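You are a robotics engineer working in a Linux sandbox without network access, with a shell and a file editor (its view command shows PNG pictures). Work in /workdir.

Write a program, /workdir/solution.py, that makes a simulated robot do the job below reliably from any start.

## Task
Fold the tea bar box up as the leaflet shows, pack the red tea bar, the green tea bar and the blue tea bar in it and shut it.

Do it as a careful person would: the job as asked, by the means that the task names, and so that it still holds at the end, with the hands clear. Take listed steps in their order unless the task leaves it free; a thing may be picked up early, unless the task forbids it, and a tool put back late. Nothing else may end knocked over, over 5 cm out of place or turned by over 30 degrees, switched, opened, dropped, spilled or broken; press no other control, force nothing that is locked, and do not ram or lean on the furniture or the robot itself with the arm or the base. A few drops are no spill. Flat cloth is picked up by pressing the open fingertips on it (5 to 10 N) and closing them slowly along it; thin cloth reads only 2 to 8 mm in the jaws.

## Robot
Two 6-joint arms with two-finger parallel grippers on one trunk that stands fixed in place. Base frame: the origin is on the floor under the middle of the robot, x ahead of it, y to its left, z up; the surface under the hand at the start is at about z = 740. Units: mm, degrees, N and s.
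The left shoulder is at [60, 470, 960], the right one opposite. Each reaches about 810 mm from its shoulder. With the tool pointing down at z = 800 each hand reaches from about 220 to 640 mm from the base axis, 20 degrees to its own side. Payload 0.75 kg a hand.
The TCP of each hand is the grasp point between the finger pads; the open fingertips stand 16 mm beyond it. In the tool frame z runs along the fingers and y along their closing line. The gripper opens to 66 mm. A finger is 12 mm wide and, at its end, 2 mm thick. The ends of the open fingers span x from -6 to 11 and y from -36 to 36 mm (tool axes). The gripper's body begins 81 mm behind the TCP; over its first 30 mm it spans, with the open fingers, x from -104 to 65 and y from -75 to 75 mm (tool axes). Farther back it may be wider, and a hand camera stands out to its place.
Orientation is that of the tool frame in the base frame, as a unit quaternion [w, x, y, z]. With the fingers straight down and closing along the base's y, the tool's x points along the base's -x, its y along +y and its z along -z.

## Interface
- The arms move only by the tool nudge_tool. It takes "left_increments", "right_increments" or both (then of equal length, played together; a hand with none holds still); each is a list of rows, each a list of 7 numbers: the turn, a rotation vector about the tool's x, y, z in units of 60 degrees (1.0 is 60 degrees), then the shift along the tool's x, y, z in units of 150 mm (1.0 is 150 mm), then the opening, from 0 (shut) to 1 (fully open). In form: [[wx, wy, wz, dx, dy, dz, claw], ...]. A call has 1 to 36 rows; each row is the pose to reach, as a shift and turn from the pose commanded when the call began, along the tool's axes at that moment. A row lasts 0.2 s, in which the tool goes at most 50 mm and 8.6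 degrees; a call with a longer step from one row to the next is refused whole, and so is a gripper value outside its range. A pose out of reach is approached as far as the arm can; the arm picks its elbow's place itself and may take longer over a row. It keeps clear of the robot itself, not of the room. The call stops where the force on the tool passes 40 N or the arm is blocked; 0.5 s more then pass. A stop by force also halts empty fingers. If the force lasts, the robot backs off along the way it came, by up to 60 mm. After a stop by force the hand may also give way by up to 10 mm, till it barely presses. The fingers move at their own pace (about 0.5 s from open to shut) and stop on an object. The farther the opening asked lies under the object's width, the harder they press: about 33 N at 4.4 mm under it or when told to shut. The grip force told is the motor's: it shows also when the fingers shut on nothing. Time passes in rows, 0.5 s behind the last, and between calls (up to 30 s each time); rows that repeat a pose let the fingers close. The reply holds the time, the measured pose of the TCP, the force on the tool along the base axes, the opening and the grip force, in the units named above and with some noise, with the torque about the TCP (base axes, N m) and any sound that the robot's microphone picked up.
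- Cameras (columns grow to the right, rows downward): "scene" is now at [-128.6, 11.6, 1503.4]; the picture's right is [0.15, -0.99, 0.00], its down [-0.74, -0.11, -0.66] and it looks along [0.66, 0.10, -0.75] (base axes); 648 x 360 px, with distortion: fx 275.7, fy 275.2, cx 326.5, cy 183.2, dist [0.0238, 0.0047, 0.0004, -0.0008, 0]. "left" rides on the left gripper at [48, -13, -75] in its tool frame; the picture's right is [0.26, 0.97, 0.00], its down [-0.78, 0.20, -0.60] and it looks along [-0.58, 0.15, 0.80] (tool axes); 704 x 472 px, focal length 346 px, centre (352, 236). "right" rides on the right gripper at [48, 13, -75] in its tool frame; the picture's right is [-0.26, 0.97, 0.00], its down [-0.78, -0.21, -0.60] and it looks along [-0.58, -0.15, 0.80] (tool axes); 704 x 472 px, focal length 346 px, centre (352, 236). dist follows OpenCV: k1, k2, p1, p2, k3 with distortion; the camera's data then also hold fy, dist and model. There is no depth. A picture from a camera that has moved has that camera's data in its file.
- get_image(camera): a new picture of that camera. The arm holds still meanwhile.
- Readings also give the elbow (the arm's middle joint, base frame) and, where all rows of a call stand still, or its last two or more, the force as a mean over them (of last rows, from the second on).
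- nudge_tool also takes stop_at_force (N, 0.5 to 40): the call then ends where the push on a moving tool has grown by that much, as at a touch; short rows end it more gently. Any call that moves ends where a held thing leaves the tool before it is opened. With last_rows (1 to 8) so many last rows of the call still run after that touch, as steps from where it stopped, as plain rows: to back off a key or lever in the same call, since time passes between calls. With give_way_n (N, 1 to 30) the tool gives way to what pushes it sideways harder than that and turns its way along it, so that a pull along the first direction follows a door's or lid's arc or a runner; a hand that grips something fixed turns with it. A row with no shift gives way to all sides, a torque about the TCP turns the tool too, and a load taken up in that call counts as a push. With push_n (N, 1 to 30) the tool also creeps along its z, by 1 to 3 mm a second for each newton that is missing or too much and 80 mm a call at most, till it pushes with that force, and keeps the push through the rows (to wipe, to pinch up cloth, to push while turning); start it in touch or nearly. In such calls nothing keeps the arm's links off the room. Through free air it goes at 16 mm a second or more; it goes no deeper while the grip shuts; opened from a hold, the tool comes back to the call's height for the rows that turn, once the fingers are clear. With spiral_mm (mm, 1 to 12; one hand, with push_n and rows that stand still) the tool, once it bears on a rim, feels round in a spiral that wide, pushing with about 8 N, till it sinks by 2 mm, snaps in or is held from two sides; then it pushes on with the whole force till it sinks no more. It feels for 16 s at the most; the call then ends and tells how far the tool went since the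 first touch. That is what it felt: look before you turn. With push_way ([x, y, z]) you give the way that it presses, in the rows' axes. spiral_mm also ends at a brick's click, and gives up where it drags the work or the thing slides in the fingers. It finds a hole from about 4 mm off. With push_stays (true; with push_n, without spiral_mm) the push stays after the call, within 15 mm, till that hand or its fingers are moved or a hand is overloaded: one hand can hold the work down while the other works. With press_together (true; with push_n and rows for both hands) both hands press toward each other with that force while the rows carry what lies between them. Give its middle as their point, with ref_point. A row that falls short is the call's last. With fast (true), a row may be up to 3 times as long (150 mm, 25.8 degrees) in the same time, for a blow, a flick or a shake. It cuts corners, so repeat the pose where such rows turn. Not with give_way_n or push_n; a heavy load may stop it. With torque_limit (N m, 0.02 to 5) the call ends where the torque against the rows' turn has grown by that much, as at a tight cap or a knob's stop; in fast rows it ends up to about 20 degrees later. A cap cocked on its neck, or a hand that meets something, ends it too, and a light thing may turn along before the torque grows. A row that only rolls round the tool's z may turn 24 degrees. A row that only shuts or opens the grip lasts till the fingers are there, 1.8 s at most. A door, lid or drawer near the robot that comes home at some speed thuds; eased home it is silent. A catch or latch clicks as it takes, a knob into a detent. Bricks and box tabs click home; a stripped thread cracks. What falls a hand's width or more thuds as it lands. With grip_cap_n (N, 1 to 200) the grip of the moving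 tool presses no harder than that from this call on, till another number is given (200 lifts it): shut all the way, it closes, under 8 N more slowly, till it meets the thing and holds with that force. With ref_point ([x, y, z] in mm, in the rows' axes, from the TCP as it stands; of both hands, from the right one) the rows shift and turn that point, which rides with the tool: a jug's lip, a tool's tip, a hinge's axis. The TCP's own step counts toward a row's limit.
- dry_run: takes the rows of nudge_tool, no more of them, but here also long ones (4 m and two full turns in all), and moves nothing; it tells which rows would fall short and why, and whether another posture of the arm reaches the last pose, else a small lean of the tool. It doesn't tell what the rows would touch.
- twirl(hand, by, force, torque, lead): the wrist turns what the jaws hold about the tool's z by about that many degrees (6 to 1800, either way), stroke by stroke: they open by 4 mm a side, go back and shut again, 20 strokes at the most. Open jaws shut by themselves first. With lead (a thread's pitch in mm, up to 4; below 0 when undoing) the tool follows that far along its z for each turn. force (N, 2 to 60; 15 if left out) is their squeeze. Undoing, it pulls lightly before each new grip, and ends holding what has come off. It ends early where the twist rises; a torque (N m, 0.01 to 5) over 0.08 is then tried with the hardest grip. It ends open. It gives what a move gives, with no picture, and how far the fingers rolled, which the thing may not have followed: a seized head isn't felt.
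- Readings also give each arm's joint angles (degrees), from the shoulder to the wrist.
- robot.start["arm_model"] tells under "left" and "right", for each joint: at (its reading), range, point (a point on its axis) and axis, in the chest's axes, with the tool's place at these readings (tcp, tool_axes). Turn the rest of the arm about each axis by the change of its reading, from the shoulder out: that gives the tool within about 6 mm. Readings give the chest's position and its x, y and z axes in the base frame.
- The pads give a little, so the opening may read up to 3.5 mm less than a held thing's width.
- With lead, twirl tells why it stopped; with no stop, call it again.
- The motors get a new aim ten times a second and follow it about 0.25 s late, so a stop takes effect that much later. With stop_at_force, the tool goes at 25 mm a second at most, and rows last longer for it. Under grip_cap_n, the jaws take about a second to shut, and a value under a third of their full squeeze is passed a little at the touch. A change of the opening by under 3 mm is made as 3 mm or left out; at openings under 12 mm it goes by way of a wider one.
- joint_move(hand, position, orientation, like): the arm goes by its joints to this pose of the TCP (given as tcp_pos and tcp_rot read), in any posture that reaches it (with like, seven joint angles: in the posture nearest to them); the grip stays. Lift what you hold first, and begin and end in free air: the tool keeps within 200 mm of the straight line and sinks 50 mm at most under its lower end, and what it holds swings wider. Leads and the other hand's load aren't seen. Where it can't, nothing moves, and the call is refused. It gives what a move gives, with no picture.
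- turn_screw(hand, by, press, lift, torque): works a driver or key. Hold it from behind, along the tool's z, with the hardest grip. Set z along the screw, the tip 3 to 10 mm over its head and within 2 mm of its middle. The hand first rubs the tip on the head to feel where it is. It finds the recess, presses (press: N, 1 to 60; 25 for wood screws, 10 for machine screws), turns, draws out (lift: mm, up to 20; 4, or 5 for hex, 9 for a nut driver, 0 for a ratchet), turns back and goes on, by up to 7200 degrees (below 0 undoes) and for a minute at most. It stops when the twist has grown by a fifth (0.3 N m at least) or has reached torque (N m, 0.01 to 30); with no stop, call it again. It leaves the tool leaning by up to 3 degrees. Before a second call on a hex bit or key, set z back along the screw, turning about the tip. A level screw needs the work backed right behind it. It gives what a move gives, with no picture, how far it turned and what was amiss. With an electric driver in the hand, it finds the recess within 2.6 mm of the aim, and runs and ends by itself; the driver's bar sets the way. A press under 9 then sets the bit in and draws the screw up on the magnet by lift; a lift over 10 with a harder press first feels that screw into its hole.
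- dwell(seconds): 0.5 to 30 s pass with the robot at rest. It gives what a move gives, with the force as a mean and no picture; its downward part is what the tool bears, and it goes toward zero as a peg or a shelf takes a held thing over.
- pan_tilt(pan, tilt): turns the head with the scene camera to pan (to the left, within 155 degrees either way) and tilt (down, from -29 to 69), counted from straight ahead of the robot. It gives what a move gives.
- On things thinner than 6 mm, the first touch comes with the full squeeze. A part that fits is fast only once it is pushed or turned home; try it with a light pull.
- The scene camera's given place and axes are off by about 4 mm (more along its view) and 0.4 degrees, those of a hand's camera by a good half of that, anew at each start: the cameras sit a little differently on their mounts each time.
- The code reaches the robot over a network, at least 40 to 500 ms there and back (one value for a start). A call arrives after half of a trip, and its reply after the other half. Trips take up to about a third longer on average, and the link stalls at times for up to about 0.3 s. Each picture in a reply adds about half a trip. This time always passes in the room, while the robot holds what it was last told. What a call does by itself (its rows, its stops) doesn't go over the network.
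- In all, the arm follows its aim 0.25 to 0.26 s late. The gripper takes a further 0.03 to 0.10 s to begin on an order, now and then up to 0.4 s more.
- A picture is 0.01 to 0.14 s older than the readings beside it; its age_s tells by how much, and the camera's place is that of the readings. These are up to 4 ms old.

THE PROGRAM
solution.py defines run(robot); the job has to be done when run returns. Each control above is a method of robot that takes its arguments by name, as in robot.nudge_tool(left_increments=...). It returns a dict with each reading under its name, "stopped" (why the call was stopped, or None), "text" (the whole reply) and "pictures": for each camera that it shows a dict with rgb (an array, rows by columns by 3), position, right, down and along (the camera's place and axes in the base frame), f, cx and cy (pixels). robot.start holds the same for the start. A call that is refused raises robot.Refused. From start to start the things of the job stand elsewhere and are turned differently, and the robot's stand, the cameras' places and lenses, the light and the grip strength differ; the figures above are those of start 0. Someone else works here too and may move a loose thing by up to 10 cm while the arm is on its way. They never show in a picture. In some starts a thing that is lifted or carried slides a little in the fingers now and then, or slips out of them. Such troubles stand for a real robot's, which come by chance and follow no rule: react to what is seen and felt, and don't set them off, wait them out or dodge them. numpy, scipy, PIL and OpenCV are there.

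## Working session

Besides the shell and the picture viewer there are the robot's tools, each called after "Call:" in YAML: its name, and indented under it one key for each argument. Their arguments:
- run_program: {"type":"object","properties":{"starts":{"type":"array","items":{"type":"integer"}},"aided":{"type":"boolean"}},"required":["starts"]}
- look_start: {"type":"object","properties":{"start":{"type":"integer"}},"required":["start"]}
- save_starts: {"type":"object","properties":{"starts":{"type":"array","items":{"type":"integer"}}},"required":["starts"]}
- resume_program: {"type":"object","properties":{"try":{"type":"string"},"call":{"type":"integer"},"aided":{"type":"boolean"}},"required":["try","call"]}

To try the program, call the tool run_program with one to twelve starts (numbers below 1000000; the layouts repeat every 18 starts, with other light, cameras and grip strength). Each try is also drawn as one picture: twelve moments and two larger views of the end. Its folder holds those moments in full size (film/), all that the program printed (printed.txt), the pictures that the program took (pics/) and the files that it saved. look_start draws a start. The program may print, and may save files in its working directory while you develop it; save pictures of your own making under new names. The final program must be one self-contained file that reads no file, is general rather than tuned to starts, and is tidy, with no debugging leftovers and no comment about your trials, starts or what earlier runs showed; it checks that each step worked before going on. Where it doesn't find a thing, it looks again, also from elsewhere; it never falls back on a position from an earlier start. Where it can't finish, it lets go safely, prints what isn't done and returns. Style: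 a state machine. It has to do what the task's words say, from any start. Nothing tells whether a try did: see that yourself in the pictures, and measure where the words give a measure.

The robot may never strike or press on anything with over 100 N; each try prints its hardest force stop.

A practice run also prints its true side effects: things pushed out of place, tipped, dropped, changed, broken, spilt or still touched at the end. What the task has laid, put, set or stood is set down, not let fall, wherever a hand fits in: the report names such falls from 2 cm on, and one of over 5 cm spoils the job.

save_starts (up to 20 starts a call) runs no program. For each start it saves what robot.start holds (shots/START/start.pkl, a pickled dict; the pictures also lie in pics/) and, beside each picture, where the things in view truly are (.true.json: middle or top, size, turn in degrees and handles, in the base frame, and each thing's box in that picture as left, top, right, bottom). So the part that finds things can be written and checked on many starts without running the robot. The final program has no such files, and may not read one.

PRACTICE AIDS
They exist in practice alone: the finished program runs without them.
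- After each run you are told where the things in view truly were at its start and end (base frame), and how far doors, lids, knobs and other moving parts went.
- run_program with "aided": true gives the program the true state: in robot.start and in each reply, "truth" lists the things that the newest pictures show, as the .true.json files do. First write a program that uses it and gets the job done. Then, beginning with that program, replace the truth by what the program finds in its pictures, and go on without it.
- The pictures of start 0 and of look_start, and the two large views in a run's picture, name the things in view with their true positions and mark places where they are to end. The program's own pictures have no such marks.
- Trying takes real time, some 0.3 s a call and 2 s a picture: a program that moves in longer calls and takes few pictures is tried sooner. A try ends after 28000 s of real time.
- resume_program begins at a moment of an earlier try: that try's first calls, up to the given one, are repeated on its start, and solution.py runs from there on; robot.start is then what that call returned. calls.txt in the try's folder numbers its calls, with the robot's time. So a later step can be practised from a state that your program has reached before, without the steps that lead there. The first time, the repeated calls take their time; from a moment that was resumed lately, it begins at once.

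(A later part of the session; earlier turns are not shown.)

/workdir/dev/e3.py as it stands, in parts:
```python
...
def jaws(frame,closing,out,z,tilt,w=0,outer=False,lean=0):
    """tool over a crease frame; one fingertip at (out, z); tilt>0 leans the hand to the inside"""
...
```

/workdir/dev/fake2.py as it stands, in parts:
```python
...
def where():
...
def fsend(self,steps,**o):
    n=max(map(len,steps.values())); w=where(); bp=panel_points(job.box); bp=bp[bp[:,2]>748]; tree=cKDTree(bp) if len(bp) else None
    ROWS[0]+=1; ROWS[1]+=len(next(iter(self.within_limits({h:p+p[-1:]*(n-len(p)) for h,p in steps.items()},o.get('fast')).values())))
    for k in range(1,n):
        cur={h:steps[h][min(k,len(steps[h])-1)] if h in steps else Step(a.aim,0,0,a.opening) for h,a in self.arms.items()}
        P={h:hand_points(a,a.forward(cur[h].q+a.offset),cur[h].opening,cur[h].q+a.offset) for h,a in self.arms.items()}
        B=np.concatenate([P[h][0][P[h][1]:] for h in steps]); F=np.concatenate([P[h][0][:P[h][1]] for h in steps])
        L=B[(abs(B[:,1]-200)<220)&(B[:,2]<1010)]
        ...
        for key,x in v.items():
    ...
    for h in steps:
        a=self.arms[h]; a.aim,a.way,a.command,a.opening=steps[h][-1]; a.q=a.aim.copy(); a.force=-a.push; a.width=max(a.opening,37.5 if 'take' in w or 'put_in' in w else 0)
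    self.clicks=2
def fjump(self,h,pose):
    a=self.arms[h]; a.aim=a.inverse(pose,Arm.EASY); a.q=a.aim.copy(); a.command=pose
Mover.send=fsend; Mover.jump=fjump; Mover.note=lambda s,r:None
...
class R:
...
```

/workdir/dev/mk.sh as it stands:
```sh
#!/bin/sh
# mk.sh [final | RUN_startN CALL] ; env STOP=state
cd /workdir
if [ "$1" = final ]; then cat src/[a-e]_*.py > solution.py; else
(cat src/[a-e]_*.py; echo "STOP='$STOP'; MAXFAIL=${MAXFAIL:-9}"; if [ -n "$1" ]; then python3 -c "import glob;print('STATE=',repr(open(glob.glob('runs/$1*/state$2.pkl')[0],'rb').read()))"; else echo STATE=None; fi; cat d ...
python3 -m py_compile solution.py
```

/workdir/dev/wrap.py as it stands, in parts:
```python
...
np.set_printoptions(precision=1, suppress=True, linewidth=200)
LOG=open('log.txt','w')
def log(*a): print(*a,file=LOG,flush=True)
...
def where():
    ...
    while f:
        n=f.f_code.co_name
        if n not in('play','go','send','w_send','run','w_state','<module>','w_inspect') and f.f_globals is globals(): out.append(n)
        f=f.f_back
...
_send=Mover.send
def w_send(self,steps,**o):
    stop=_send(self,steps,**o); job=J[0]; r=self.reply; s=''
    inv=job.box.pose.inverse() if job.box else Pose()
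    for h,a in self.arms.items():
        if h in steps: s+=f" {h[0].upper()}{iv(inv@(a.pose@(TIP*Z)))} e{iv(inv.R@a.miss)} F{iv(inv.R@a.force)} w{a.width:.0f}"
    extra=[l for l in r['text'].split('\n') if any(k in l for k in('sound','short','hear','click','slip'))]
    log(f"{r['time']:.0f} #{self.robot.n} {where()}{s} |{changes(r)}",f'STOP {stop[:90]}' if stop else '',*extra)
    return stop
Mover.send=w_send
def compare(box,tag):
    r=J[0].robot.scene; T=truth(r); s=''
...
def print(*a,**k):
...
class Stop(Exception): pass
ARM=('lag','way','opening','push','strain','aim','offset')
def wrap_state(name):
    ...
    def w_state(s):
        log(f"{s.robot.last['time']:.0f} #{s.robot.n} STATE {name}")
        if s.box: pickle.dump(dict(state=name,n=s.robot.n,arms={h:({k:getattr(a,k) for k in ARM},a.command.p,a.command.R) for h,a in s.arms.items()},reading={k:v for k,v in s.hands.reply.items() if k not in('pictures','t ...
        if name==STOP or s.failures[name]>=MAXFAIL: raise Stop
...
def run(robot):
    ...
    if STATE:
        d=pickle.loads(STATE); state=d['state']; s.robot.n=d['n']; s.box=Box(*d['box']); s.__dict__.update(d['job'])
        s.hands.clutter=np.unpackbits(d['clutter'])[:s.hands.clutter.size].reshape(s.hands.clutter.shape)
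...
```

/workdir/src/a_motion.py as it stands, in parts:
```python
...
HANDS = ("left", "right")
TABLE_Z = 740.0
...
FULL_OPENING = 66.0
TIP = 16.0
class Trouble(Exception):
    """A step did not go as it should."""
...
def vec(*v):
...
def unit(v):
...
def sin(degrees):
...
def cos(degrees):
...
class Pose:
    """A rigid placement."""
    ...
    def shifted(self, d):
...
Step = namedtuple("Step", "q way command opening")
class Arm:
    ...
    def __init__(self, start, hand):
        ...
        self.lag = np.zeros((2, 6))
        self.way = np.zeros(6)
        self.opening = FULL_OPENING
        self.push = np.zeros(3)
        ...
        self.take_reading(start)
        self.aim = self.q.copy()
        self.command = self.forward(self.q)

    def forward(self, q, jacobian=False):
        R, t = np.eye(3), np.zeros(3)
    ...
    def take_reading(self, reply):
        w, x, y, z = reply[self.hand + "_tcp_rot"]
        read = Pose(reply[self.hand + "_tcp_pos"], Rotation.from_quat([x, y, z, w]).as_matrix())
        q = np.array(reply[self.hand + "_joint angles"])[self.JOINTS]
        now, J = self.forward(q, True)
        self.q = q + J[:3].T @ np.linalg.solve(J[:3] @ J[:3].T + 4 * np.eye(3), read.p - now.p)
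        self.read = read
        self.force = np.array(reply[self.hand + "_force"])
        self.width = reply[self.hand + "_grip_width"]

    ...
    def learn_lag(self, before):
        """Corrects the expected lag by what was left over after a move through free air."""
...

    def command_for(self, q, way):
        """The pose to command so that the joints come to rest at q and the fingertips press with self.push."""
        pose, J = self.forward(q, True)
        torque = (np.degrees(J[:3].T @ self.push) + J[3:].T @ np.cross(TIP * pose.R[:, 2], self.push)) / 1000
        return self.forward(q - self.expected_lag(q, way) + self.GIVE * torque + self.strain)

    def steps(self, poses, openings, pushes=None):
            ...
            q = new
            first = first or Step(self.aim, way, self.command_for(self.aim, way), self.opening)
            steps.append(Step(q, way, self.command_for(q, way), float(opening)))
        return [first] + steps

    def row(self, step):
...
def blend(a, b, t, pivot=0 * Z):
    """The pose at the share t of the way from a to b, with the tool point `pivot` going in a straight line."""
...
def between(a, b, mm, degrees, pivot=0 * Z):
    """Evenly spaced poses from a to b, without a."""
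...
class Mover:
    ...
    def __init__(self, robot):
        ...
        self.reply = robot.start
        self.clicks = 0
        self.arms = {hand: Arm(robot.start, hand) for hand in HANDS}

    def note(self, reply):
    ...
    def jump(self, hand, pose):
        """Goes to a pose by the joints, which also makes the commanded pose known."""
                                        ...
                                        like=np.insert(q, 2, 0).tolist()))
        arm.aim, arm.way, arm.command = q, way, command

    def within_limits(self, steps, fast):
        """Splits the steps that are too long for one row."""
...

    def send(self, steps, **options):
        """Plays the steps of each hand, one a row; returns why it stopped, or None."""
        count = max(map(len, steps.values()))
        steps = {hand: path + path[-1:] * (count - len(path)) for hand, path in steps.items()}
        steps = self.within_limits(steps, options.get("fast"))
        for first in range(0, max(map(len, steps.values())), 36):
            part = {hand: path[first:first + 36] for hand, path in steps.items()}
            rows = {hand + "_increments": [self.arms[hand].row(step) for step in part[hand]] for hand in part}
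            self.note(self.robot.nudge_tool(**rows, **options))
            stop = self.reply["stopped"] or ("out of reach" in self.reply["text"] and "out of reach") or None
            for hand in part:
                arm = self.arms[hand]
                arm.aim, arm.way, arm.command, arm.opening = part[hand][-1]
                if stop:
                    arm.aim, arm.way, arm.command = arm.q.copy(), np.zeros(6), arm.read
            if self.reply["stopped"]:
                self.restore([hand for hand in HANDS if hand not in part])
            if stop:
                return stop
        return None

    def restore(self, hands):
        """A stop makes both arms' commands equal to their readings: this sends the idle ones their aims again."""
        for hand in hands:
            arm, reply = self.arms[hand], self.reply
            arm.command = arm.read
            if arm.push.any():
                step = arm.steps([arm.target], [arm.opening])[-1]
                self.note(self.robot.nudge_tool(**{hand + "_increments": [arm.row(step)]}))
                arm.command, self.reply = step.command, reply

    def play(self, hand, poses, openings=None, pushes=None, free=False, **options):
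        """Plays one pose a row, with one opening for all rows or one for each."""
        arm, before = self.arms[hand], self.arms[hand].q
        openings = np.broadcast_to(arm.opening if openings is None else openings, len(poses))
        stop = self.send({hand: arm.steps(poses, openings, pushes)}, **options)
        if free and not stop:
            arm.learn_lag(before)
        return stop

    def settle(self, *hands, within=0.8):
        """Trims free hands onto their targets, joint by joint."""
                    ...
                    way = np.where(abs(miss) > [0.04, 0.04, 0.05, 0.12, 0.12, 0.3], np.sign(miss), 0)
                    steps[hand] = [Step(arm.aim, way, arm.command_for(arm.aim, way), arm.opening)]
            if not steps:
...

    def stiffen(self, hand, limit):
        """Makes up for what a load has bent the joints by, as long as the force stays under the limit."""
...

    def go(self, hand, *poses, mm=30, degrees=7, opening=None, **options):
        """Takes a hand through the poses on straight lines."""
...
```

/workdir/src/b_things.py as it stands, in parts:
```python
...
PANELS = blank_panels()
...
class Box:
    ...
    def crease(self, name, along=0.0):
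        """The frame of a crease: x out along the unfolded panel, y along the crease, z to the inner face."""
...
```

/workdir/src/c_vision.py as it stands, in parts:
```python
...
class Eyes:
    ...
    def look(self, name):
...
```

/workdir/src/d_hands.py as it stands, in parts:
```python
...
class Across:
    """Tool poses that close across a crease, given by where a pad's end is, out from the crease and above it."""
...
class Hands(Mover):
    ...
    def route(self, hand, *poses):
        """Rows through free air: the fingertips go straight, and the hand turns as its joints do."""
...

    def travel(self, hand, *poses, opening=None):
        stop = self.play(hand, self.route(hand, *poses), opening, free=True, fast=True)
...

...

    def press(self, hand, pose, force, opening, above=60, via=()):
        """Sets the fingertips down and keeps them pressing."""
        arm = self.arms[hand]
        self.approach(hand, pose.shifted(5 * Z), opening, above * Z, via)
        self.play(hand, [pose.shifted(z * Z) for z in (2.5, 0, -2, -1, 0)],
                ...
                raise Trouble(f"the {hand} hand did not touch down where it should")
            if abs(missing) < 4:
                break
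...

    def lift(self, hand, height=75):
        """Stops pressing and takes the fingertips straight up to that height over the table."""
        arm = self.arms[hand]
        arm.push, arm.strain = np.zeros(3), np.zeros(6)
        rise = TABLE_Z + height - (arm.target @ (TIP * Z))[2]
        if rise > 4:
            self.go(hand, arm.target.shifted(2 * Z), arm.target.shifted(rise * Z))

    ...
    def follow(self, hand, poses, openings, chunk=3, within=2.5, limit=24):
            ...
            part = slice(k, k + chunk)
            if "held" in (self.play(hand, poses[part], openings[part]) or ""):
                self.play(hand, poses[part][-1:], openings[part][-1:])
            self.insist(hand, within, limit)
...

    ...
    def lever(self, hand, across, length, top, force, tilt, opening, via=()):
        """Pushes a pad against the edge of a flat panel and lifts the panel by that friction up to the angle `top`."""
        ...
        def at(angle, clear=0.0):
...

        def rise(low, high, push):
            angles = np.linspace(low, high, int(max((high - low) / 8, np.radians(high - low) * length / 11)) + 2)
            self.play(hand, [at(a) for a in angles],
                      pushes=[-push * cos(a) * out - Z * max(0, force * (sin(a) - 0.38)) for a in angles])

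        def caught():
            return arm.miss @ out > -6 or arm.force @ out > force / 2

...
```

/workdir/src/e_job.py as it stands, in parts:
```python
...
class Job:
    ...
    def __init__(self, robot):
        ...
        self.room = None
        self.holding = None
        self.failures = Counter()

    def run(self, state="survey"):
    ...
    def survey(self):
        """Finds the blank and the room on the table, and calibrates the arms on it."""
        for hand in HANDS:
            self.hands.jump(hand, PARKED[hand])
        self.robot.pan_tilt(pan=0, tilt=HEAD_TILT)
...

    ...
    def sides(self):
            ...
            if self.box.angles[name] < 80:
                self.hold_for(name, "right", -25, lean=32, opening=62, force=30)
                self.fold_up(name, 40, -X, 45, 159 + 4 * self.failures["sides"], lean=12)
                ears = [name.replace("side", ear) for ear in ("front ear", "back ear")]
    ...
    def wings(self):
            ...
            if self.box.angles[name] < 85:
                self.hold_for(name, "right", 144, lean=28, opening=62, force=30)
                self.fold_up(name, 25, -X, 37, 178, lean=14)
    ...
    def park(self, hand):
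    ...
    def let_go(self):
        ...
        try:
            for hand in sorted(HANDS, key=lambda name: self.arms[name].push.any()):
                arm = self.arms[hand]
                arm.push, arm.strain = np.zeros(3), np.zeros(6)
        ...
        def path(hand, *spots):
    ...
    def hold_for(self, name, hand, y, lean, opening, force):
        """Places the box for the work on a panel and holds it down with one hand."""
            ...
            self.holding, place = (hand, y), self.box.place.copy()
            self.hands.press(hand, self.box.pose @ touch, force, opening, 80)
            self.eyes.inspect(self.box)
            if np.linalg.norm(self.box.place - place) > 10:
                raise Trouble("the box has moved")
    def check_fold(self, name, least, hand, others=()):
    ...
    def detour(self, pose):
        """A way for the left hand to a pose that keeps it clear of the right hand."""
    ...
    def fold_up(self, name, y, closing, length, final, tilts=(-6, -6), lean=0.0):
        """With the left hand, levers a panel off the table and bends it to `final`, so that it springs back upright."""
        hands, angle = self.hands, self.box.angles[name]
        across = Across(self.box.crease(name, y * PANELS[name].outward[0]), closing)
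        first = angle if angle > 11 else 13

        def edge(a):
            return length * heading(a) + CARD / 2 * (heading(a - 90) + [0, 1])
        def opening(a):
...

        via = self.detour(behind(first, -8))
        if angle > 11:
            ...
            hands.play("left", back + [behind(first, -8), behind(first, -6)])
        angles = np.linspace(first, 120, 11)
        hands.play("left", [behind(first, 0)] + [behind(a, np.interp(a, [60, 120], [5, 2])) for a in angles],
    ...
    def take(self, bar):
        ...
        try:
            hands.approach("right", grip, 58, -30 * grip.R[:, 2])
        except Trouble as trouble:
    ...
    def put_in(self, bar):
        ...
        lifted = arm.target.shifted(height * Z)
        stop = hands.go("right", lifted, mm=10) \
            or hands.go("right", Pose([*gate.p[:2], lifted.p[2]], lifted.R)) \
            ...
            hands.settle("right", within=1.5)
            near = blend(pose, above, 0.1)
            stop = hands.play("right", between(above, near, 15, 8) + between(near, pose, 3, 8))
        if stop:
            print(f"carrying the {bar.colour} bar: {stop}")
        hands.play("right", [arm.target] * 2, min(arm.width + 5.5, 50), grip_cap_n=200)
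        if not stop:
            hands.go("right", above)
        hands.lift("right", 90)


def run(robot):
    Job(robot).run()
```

```bash
cd /workdir; for r in $(grep -l "levered" runs/0[0-5]*/log.txt | grep -v 059); do echo "== $r"; grep -E "pushed|levered|hold:" $r | sed -E 's/(FW|WT|IW|NBE|FBE|NFE|FFE)=[-0-9.]+ //g' | cut -c1-200 | head -9; done | tail -70
```

```text
== runs/044_start4/log.txt
411 #246 hold: NS=90 FS=90 | box [-0.   0.4  2. ] yaw 0 | r tip [  1.7 142.6   3.2] e [ 1.7  0.8 -1.5] F [ 0.6  0.2 31.3] w 49.8 
420 #252   pushed: NS=90 FS=90 | box [-0.   0.4  2. ] yaw 0 | l tip [-82.7 221.8   5.1] e [ 3.5 -0.3  0.9] F [-9.1  0.4  3.5] w 66.0 
425 #255 levered 0: NS=90 FS=90 | box [-0.   0.4  2. ] yaw -1 | l tip [-47.1 225.4  38.2] e [29.5  3.3  9.2] F [ 0.5  0.  -1.4] w 65.7 
433 #260   pushed: NS=90 FS=90 | box [-0.   0.4  2. ] yaw -1 | l tip [-85.6 220.9   5.1] e [ 0.6 -1.1  0.9] F [-10.8   1.9  13.9] w 66.0 
439 #264 levered 1: NS=90 FS=90 | box [-0.  -0.6  2. ] yaw -2 | l tip [-44.3 225.8  39.2] e [32.4  3.8 10.2] F [-1.1 -0.5 -1.2] w 65.7 
448 #270   pushed: NS=90 FS=90 | box [-0.  -0.6  2. ] yaw -2 | l tip [-77.6 223.2   5.1] e [8.6 1.2 0.9] F [-6.2  1.5  2.8] w 66.0 
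451 #272 levered 2: NS=90 FS=90 | box [-0.  -0.6  2. ] yaw -2 | l tip [-48.3 225.2  38.6] e [28.3  3.2  9.7] F [-0.   0.3 -1.5] w 65.7 
== runs/045_start4/log.txt
410 #245 hold: NS=90 FS=90 | box [-0.  -0.6  2. ] yaw 0 | r tip [  2.1 142.1   3.1] e [ 2.1  0.3 -1.5] F [ 3.2  3.6 28.2] w 62.0 
419 #251   pushed: NS=90 FS=90 | box [-0.  -0.6  2. ] yaw 0 | l tip [-89.2 216.7   4.6] e [-3.  -0.8  0.9] F [-13.4   4.5  18.3] w 66.0 
422 #252 levered 0: NS=90 FS=90 | box [-0.  -0.6  2. ] yaw 0 | l tip [-55.4 221.   34.3] e [21.3  3.5  5.9] F [-0.7 -0.2 -1. ] w 65.7 
430 #258   pushed: NS=90 FS=90 | box [-0.  -0.6  2. ] yaw 0 | l tip [-91.3 216.9   4.4] e [-5.1 -0.6  0.7] F [-17.1   5.3  22.7] w 66.0 
433 #259 levered 1: NS=90 FS=90 | box [-0.  -0.6  2. ] yaw -1 | l tip [-56.3 221.8  34.9] e [20.4  4.3  6.5] F [ 0.3 -0.1 -2.2] w 65.7 
441 #264   pushed: NS=90 FS=90 | box [-0.  -0.6  2. ] yaw -1 | l tip [-89.1 216.    4.5] e [-2.9 -1.5  0.8] F [-13.6   3.1  19. ] w 66.0 
444 #265 levered 2: NS=90 FS=90 | box [-0.  -0.6  2. ] yaw -1 | l tip [-55.6 221.7  34.5] e [21.1  4.2  6.1] F [ 0.  -0.5 -0.9] w 65.7 
== runs/047_start4/log.txt
411 #246 hold: NS=90 FS=90 | box [-0.   0.4  2. ] yaw 0 | r tip [  3.2 142.3   3.1] e [ 3.2  0.5 -1.5] F [ 2.1  2.7 33.2] w 61.8 
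422 #252   pushed: NS=90 NWing=4 FS=90 | box [-0.  -0.6  2. ] yaw -1 | l tip [-82.5 210.3   7. ] e [ 3.3 -0.2 -1.7] F [-12.    0.2  -3.9] w 66.0 
424 #253 levered 0: NS=90 NWing=69 FS=90 | box [ 1.1 -2.6  2. ] yaw -2 | l tip [-52.5 211.4  41.1] e [24.2  0.9 12.7] F [-7.8  1.   5.9] w 66.0 
454 #272   pushed: NS=90 NWing=98 FS=90 | box [-0.8  0.3  2. ] yaw 1 | l tip [ 83.4 210.4   4.9] e [-2.5 -0.1 -3.6] F [16.4  0.1 -2.2] w 66.0 
456 #273 levered 0: NS=90 NWing=98 FS=90 FWing=35 | box [-1.9  1.3  2. ] yaw 1 | l tip [ 73.3 212.4  26.2] e [-3.4  1.9 -2.1] F [14.6  1.2  1. ] w 66.0 
486 #290   pushed: F=5 NS=90 NWing=98 FS=90 FWing=99 | box [-0.   0.2  2. ] yaw -0 | l tip [  2.7 271.9   8.9] e [ 0.2 -2.7 -0.8] F [-1.2 14.6 -2.4] w 26.6 
488 #291 levered 0: NS=90 NWing=98 FS=90 FWing=99 | box [-0.   0.2  2. ] yaw -0 | l tip [ -9.3 231.8  38.2] e [-11.8 -33.6   8.7] F [ 0.6  0.1 -1.6] w 23.9 
496 #296   pushed: F=6 NS=90 NWing=98 FS=90 FWing=99 | box [-0.   0.2  2. ] yaw -0 | l tip [  1.9 271.5   8.7] e [-0.6 -3.1 -1. ] F [ 0.4 14.2 -2.1] w 26.9 
499 #297 levered 1: F=47 NS=90 NWing=98 FS=90 FWing=99 | box [ 0.  -0.8  2. ] yaw -0 | l tip [ -3.4 233.3  45. ] e [ -5.9 -32.1  15.5] F [-0.5  0.9  0.5] w 23.8 
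== runs/048_start4/log.txt
486 #291   pushed: F=6 NS=90 NWing=98 FS=90 FWing=99 | box [ 0.  -0.8  2. ] yaw -0 | l tip [  2.  264.2   9.3] e [-0.5 -4.1  0.2] F [ 0.5 21.5 -2.2] w 40.4 
488 #292 levered 0: F=9 NS=90 NWing=98 FS=90 FWing=99 | box [ 0.  -0.8  2. ] yaw -0 | l tip [  1.5 264.1  11. ] e [-1.  -1.3 -8.1] F [ 3.2 19.6  0.1] w 39.7 
490 #293 levered on: NS=90 NWing=98 FS=90 FWing=99 | box [ 0.  -0.8  2. ] yaw 1 | l tip [-19.5 234.9  15.2] e [-22.  -25.9 -11.7] F [-2.5 -1.4 -1.4] w 36.0 
517 #308 hold: NS=90 NWing=98 FS=90 FWing=99 | box [0.7 1.2 1. ] yaw 0 | r tip [ -0.3 -22.4   3. ] e [-0.3  2.  -0.7] F [-0.3  0.1 22.4] w 58.8 
529 #314   pushed: NS=90 NWing=98 FS=90 FWing=99 | box [0.7 1.2 1. ] yaw 0 | l tip [ -3.3 227.3  15.3] e [ -5.8 -11.8   3.3] F [ 1.2 -0.8 -2.2] w 24.7 
538 #320   pushed: NS=90 NWing=98 FS=90 FWing=99 | box [0.7 1.2 1. ] yaw 0 | l tip [ -5.3 225.8  15. ] e [ -7.8 -13.3   3. ] F [ 0.4 -0.2 -2. ] w 24.7 
549 #327   pushed: NS=90 NWing=98 FS=90 FWing=99 | box [0.7 1.2 1. ] yaw 0 | l tip [ -5.7 222.7  16.2] e [ -8.2 -16.4   4.2] F [ 0.7 -0.3 -2. ] w 24.7 
== runs/049_start4/log.txt
487 #293 hold: NS=90 NWing=98 FS=90 FWing=99 | box [-1.  -0.8  2. ] yaw -0 | r tip [  0.8 137.    3.6] e [ 0.8  2.1 -1.3] F [ 2.7  6.8 26.4] w 61.8 
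498 #298   pushed: F=5 NS=90 NWing=98 FS=90 FWing=99 | box [-0.9 -2.8  2. ] yaw -0 | l tip [  0.1 249.3   6.8] e [-2.4 -3.7 -1.1] F [-1.3 16.  -2.8] w 66.1 
499 #299 levered 0: F=23 NS=90 NWing=98 FS=90 FWing=99 | box [ 0.2 -3.8  2. ] yaw -0 | l tip [  0.3 245.8  18.4] e [-2.2 -4.3  0.4] F [-1.7 17.4  0.7] w 66.1 
501 #300 levered on: F=28 NS=90 NWing=98 FS=90 FWing=99 | box [ 0.2 -3.8  2. ] yaw -0 | l tip [  0.3 244.4  21.3] e [-2.2 -1.1 -4.4] F [-0.  13.1  1.3] w 66.0 
534 #320 hold: F=99 NS=90 NWing=98 FS=90 FWing=99 | box [1.1 1.9 1. ] yaw 1 | r tip [  3.1 -21.    3.4] e [ 3.1  3.4 -0.3] F [ 3.6  4.6 25.8] w 58.6 
545 #325   pushed: BW=4 L=3 F=92 NS=90 NWing=98 FS=90 FWing=99 | box [1.2 0.9 1. ] yaw 1 | l tip [  0.5 230.9  15.7] e [-2.  -8.2  3.7] F [ 1.7  1.7 -1.5] w 23.3 
555 #331   pushed: BW=2 L=2 F=85 NS=90 NWing=98 FS=90 FWing=99 | box [1.2 0.9 1. ] yaw 1 | l tip [  2.8 234.   14.7] e [ 0.3 -5.1  2.7] F [ 3.2  2.6 -2.4] w 25.4 
557 #332 levered 1: BW=15 L=11 F=82 NS=90 NWing=98 FS=90 FWing=99 | box [1.2 0.9 1. ] yaw 1 | l tip [ -6.6 209.3  58.2] e [ -9.1 -24.6   8.1] F [-0.   0.7 -2.4] w 23.9 
567 #338   pushed: BW=3 L=3 F=86 NS=90 NWing=98 FS=90 FWing=99 | box [1.2 0.9 1. ] yaw 1 | l tip [  2.8 234.   15.5] e [ 0.3 -5.1  3.5] F [ 2.  4. -2.] w 24.3 
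== runs/052_start4/log.txt
486 #292 hold: NS=90 NWing=98 FS=90 FWing=99 | box [-1.  -0.8  2. ] yaw -0 | r tip [ -0.6 136.8   3.6] e [-0.6  1.9 -1.3] F [ 1.8  5.  26.1] w 61.8 
496 #296   pushed: F=5 NS=90 NWing=98 FS=90 FWing=99 | box [ 0.  -0.8  2. ] yaw -0 | l tip [  0.9 250.7   7.2] e [-1.6 -2.3 -0.8] F [-0.1 16.1 -3. ] w 66.1 
497 #297 levered 0: F=23 NS=90 NWing=98 FS=90 FWing=99 | box [ 0.1 -1.8  2. ] yaw -0 | l tip [  1.3 247.6  18.4] e [-1.2 -2.5  0.4] F [-0.8 17.7  0.4] w 66.1 
499 #298 levered on: F=30 NS=90 NWing=98 FS=90 FWing=99 | box [ 0.1 -1.8  2. ] yaw -0 | l tip [  1.3 245.8  22.4] e [-1.2  0.3 -3.3] F [-1.1 13.7  2.6] w 66.0 
519 #308 hold: F=53 NS=90 NWing=98 FS=90 FWing=99 | box [1.3 1.2 1. ] yaw 1 | r tip [  2.6 -22.9   3.3] e [ 2.6  1.5 -0.4] F [ 2.8  1.1 25.6] w 58.8 
```

```bash
cd /workdir; grep -h -o "stopped in row[^|]*held[^|]*" runs/*/log.txt | head -2; python3 - <<'E'
p='src/a_motion.py'; s=open(p).read()
# command estimate from the readings
s=s.replace('''        self.aim = self.q.copy()
        self.command = self.forward(self.q)

    def forward''','''        self.lose_track()

    def lose_track(self):
        """After a stop the commanded pose is not known: this guesses it from the readings."""
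        self.aim, self.way, self.adrift = self.q.copy(), np.zeros(6), True
        self.command = self.command_for(self.q, self.way, -self.force)

    def forward''')
s=s.replace('''        self.way = np.zeros(6)
        self.opening = FULL''','''        self.opening = FULL''')
s=s.replace('''        w, x, y, z = reply[self.hand + "_tcp_rot"]
        read = Pose(reply[self.hand + "_tcp_pos"], Rotation.from_quat([x, y, z, w]).as_matrix())
''','').replace("read.p - now.p)\n        self.read = read\n",'reply[self.hand + "_tcp_pos"] - now.p)\n')
s=s.replace('''    def command_for(self, q, way):
        """The pose to command so that the joints come to rest at q and the fingertips press with self.push."""
        pose, J = self.forward(q, True)
        torque = (np.degrees(J[:3].T @ self.push) + J[3:].T @ np.cross(TIP * pose.R[:, 2], self.push)) / 1000
''','''    def command_for(self, q, way, push):
        """The pose to command so that the joints come to rest at q and the fingertips press with that push."""
        pose, J = self.forward(q, True)
        torque = (np.degrees(J[:3].T @ push) + J[3:].T @ np.cross(TIP * pose.R[:, 2], push)) / 1000
''')
s=s.replace("self.command_for(self.aim, way), self.opening)","self.command_for(self.aim, way, self.push), self.opening)").replace("self.command_for(q, way), float","self.command_for(q, way, self.push), float")
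s=s.replace("arm.command_for(arm.aim, way), arm.opening)","arm.command_for(arm.aim, way, arm.push), arm.opening)")
s=s.replace("        arm.aim, arm.way, arm.command = q, way, command\n","        arm.aim, arm.way, arm.command, arm.adrift = q, way, command, False\n")
a=s.index('    def send(self, steps'); b=s.index('    def settle(')
s=s[:a]+'''    def send(self, steps, **options):
        """Plays the steps of each hand, one a row; returns False if it ended because a held thing left the jaws."""
        count = max(map(len, steps.values()))
        steps = {hand: path + path[-1:] * (count - len(path)) for hand, path in steps.items()}
        steps = self.within_limits(steps, options.get("fast"))
        for first in range(0, max(map(len, steps.values())), 36):
            part = {hand: path[first:first + 36] for hand, path in steps.items()}
            rows = {hand + "_increments": [self.arms[hand].row(step) for step in part[hand]] for hand in part}
            self.note(self.robot.nudge_tool(**rows, **options))
            for hand in part:
                arm = self.arms[hand]
                arm.aim, arm.way, arm.command, arm.opening = part[hand][-1]
            stop = self.reply["stopped"] or ("out of reach" in self.reply["text"] and "out of reach")
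            if stop:
                self.recover(stop)
                return False
        return True

    def recover(self, stop):
        """A stop ends the commands of both arms. After a harmless one, the hand that holds down presses again."""
        holds = {hand: arm.target for hand, arm in self.arms.items() if hand == self.holder}
        for arm in self.arms.values():
            arm.lose_track()
        if "held" not in stop:
            raise Trouble(stop)
        for hand, pose in holds.items():
            self.play(hand, [pose])

    def play(self, hand, poses, openings=None, pushes=None, free=False, **options):
        """Plays one pose a row; the hand that holds the work down braces it against the other's pushes."""
        arm, before = self.arms[hand], self.arms[hand].q
        openings = np.broadcast_to(arm.opening if openings is None else openings, len(poses))
        steps = {hand: arm.steps(poses, openings, pushes)}
        if self.holder not in (None, hand):
            other = self.arms[self.holder]
            braces = [vec(*-0.45 * push[:2], other.push[2]) for push in pushes or [arm.push] * len(poses)]
            if any((brace != other.push).any() for brace in braces):
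                steps[other.hand] = other.steps([other.target] * len(poses), [other.opening] * len(poses), braces)
        done = self.send(steps, **options)
        if free and done and not arm.adrift:
            arm.learn_lag(before)
        return done

'''+s[b:]
s=s.replace("        self.clicks = 0\n        self.arms","        self.clicks = 0\n        self.holder = None\n        self.arms")
a=s.index('    def settle('); b=s.index('    def stiffen(')
s=s[:a]+'''    def settle(self, hand, within):
        """Trims a free hand onto its target, joint by joint."""
        arm = self.arms[hand]
        for _ in range(4):
            if np.linalg.norm(arm.miss) < within:
                return
            miss = arm.aim - arm.q
            way = np.where(abs(miss) > [0.06, 0.06, 0.08, 0.18, 0.18, 0.4], np.sign(miss), 0)
            self.send({hand: [Step(arm.aim, way, arm.command_for(arm.aim, way, arm.push), arm.opening)]})
            for j in np.flatnonzero(way):
                arm.lag[int(way[j] > 0), j] += 0.8 * np.clip(arm.q[j] - arm.aim[j], -0.5, 0.5)

'''+s[b:]
open(p,'w').write(s)

p='src/d_hands.py'; s=open(p).read()
a=s.index('    def travel('); b=s.index('    def press(')
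s=s[:a]+'''    def anchor(self, hand):
        """In free air, makes the commanded pose known again after a stop."""
        if self.arms[hand].adrift:
            self.jump(hand, self.arms[hand].target)

    def travel(self, hand, *poses, opening=None):
        self.anchor(hand)
        self.play(hand, self.route(hand, *poses), opening, free=True, fast=True)

    def approach(self, hand, pose, opening, back=60 * Z, via=(), within=2.0):
        """Comes to a pose from where `back` points, and trims the hand onto it."""
        self.anchor(hand)
        above, near = pose.shifted(back), pose.shifted(6 * unit(back))
        rows = self.route(hand, *via, above) + between(above, near, 25, 8) + between(near, pose, 4, 8)
        self.play(hand, rows, opening, free=True, fast=True)
        if np.linalg.norm(self.arms[hand].miss) > 12:
            raise Trouble(f"the {hand} hand met something on its way")
        self.settle(hand, within)

'''+s[b:]
s=s.replace("self.approach(hand, pose.shifted(5 * Z), opening, above * Z, via)","self.approach(hand, pose.shifted(5 * Z), opening, above * Z, via, 3)")
s=s.replace("if abs(missing) < 4:","if abs(missing) < 3.5:")
s=s.replace('''            if "held" in (self.play(hand, poses[part], openings[part]) or ""):
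''','''            if not self.play(hand, poses[part], openings[part]):
''')
s=s.replace('''        arm.push, arm.strain = np.zeros(3), np.zeros(6)
        rise = TABLE_Z''','''        arm.push, arm.strain = np.zeros(3), np.zeros(6)
        if hand == self.holder:
            self.holder = None
        rise = TABLE_Z''')
a=s.index('        def rise(low, high, push):'); b=s.index('        def caught():')
s=s[:a]+'''        def rise(low, high, push):
            angles = np.linspace(low, high, int(max((high - low) / 8, np.radians(high - low) * length / 11)) + 2)
            behind = np.clip(-arm.miss[2], 0, 8)
            self.play(hand, [at(a).shifted(behind * Z) for a in angles],
                      pushes=[-push * cos(a) * out - Z * max(0, force * sin(a) - 7) for a in angles])

'''+s[b:]
open(p,'w').write(s)

p='src/e_job.py'; s=open(p).read()
s=s.replace('''            self.hands.press(hand, self.box.pose @ touch, force, opening, 80)
''','''            self.hands.press(hand, self.box.pose @ touch, force, opening, 80)
            self.hands.holder = hand
''')
s=s.replace('self.hold_for(name, "right", -25, lean=32, opening=62, force=30)','self.hold_for(name, "right", -18, lean=32, opening=64, force=27)')
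s=s.replace('self.fold_up(name, 40, -X, 45','self.fold_up(name, 34, -X, 45').replace("lean=28, opening=62, force=30","lean=28, opening=64, force=27")
s=s.replace('''        try:
            for hand in sorted(HANDS, key=lambda name: self.arms[name].push.any()):''','''        holder, self.hands.holder, self.holding = self.hands.holder, None, None
        try:
            for hand in sorted(HANDS, key=lambda name: name == holder):''').replace('''            self.holding = None
            for hand in HANDS:
                self.park(hand)''','''            for hand in HANDS:
                self.park(hand)''')
a=s.index('        hands, angle = self.hands, self.box.angles[name]\n        across'); b=s.index('        def edge(a):')
s=s[:a]+'''        hands, box = self.hands, self.box
        flat = box.angles[name] < 10
        if flat:
            across = Across(box.crease(name, y * PANELS[name].outward[0]), closing)
            via = self.detour(across((length, 0), 0))
            hands.play("left", hands.lever("left", across, length, 40, 16, tilts[0], FULL_OPENING, via))
            box.angles[name] = 14
            self.check_fold(name, 8, "left")
        across, first = Across(box.crease(name, y * PANELS[name].outward[0]), closing), box.angles[name]

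'''+s[b:]
a=s.index('        via = self.detour(behind(first, -8))'); b=s.index('        angles = np.linspace(first, 120, 11)')
s=s[:a]+'''        if flat:
            hands.go("left", behind(first, -9), behind(first, -6), mm=10)
        else:
            hands.approach("left", behind(first, -8), opening(first), via=self.detour(behind(first, -8)))
'''+s[b:]
a=s.index('        stop = hands.go("right", lifted, mm=10)'); b=s.index('def run(robot)')
s=s[:a]+'''        near = blend(pose, above, 0.1)
        held = hands.go("right", lifted, mm=10) \\
            and hands.go("right", Pose([*gate.p[:2], lifted.p[2]], lifted.R)) \\
            and hands.play("right", hands.route("right", gate.shifted(26 * Z))) \\
            and hands.go("right", gate.shifted(56 * Z), above, free=True)
        if held:
            hands.settle("right", 1.5)
            held = hands.play("right", between(above, near, 15, 8) + between(near, pose, 3, 8))
        hands.play("right", [arm.target] * 2, min(arm.width + 5.5, 50), grip_cap_n=200)
        if held:
            hands.go("right", above)
        else:
            print(f"The {bar.colour} bar has slipped out of the jaws.")
        hands.lift("right", 90)


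'''+s[b:]
s=s.replace('''hands.approach("right", grip, 58, -30 * grip.R[:, 2])''','''hands.approach("right", grip, 58, -30 * grip.R[:, 2], within=1.3)''')
open(p,'w').write(s)

p='dev/wrap.py'; s=open(p).read()
a=s.index('def w_send('); b=s.index("    inv=job.box.pose")
s=s[:a]+'''def w_send(self,steps,**o):
    n=self.robot.n; q0={h:self.arms[h].q.copy() for h in steps}
    try: return _send(self,steps,**o)
    finally: report(self,steps,q0)
def report(self,steps,q0):
    job=J[0]; r=self.reply; s=''; stop=r['stopped']
'''+s[b:]
s=s.replace("    extra=[l for","    if 'settle' in where() or where().endswith('approach'):\n        for h in steps: a=self.arms[h]; print('JQ',self.robot.n,h,where().endswith('settle'),*np.round(np.r_[a.q-a.aim,a.q-q0[h],a.way,a.lag.ravel(),a.q],3),file=JQ,flush=True)\n    extra=[l for")
s=s.replace("*extra)\n    return stop\n","*extra)\n").replace("LOG=open('log.txt','w')","LOG=open('log.txt','w'); JQ=open('jq.txt','w')").replace("'w_send',","'w_send','report',")
s=s.replace("ARM=('lag',","ARM=('adrift','lag',").replace("dict(state=name,","dict(state=name,holder=s.hands.holder,").replace("s.robot.n=d['n'];","s.robot.n=d['n']; s.hands.holder=d['holder'];")
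s=s.replace("        if h in steps: s+=","        if h in steps or 'lever' in where(): s+=")
open(p,'w').write(s)
p='dev/fake2.py'; s=open(p).read()
s=s.replace("    self.clicks=2\n","    self.clicks=2; return True\n").replace("a.command=pose","a.command=pose; a.adrift=False")
open(p,'w').write(s)
E
python3 dev/fake2.py all 1 | cut -c1-200
```

```text
stopped in row 4 (right hand): the held thing left the tool; the commanded pose is now the measured one stopped in row 4 (right hand): the held thing left the tool; the commanded pose is now the measured one
stopped in row 4 (right hand): the held thing left the tool; the commanded pose is now the measured one stopped in row 4 (right hand): the held thing left the tool; the commanded pose is now the measured one
== 1 The box is folded, packed and shut.
 room 588.0 [225, 1704] red1[ 267. -215. -123.]>[ 292. -244. -123.] blue1[ 485. -170.  144.]>[ 404. -244.  144.] (gap 18) card2[388. 113.  14.]>[378.  52.   0.] card1[378.  52.   0.]>[378. -50.   0.]
     sides/fold_up/lever {'hands': 19}
     sides/fold_up/lever/rise {'hands': 19}
     sides/fold_up {'hands': 18}
     front_wall/roll_front/follow {'hands': 14, 'box': 2}
     front_wall/roll_front {'hands': 17, 'box': 2}
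     flap/fold_up {'hands': 17}
     back_wall/raise_back/follow {'box': 8}
     back_wall/raise_back {'box': 2}
     shut/tuck_lid/approach {'tips': 2}
     shut/tuck_lid {'box': 1}
```

```bash
cd /workdir; cat >> dev/wrap.py <<'E'
    compare(s.box,'end') if s.box and s.eyes.look('scene') else 0
    robot.pan_tilt(pan=150,tilt=-20)
E
MAXFAIL=2 dev/mk.sh
```

```text
(no output)
```

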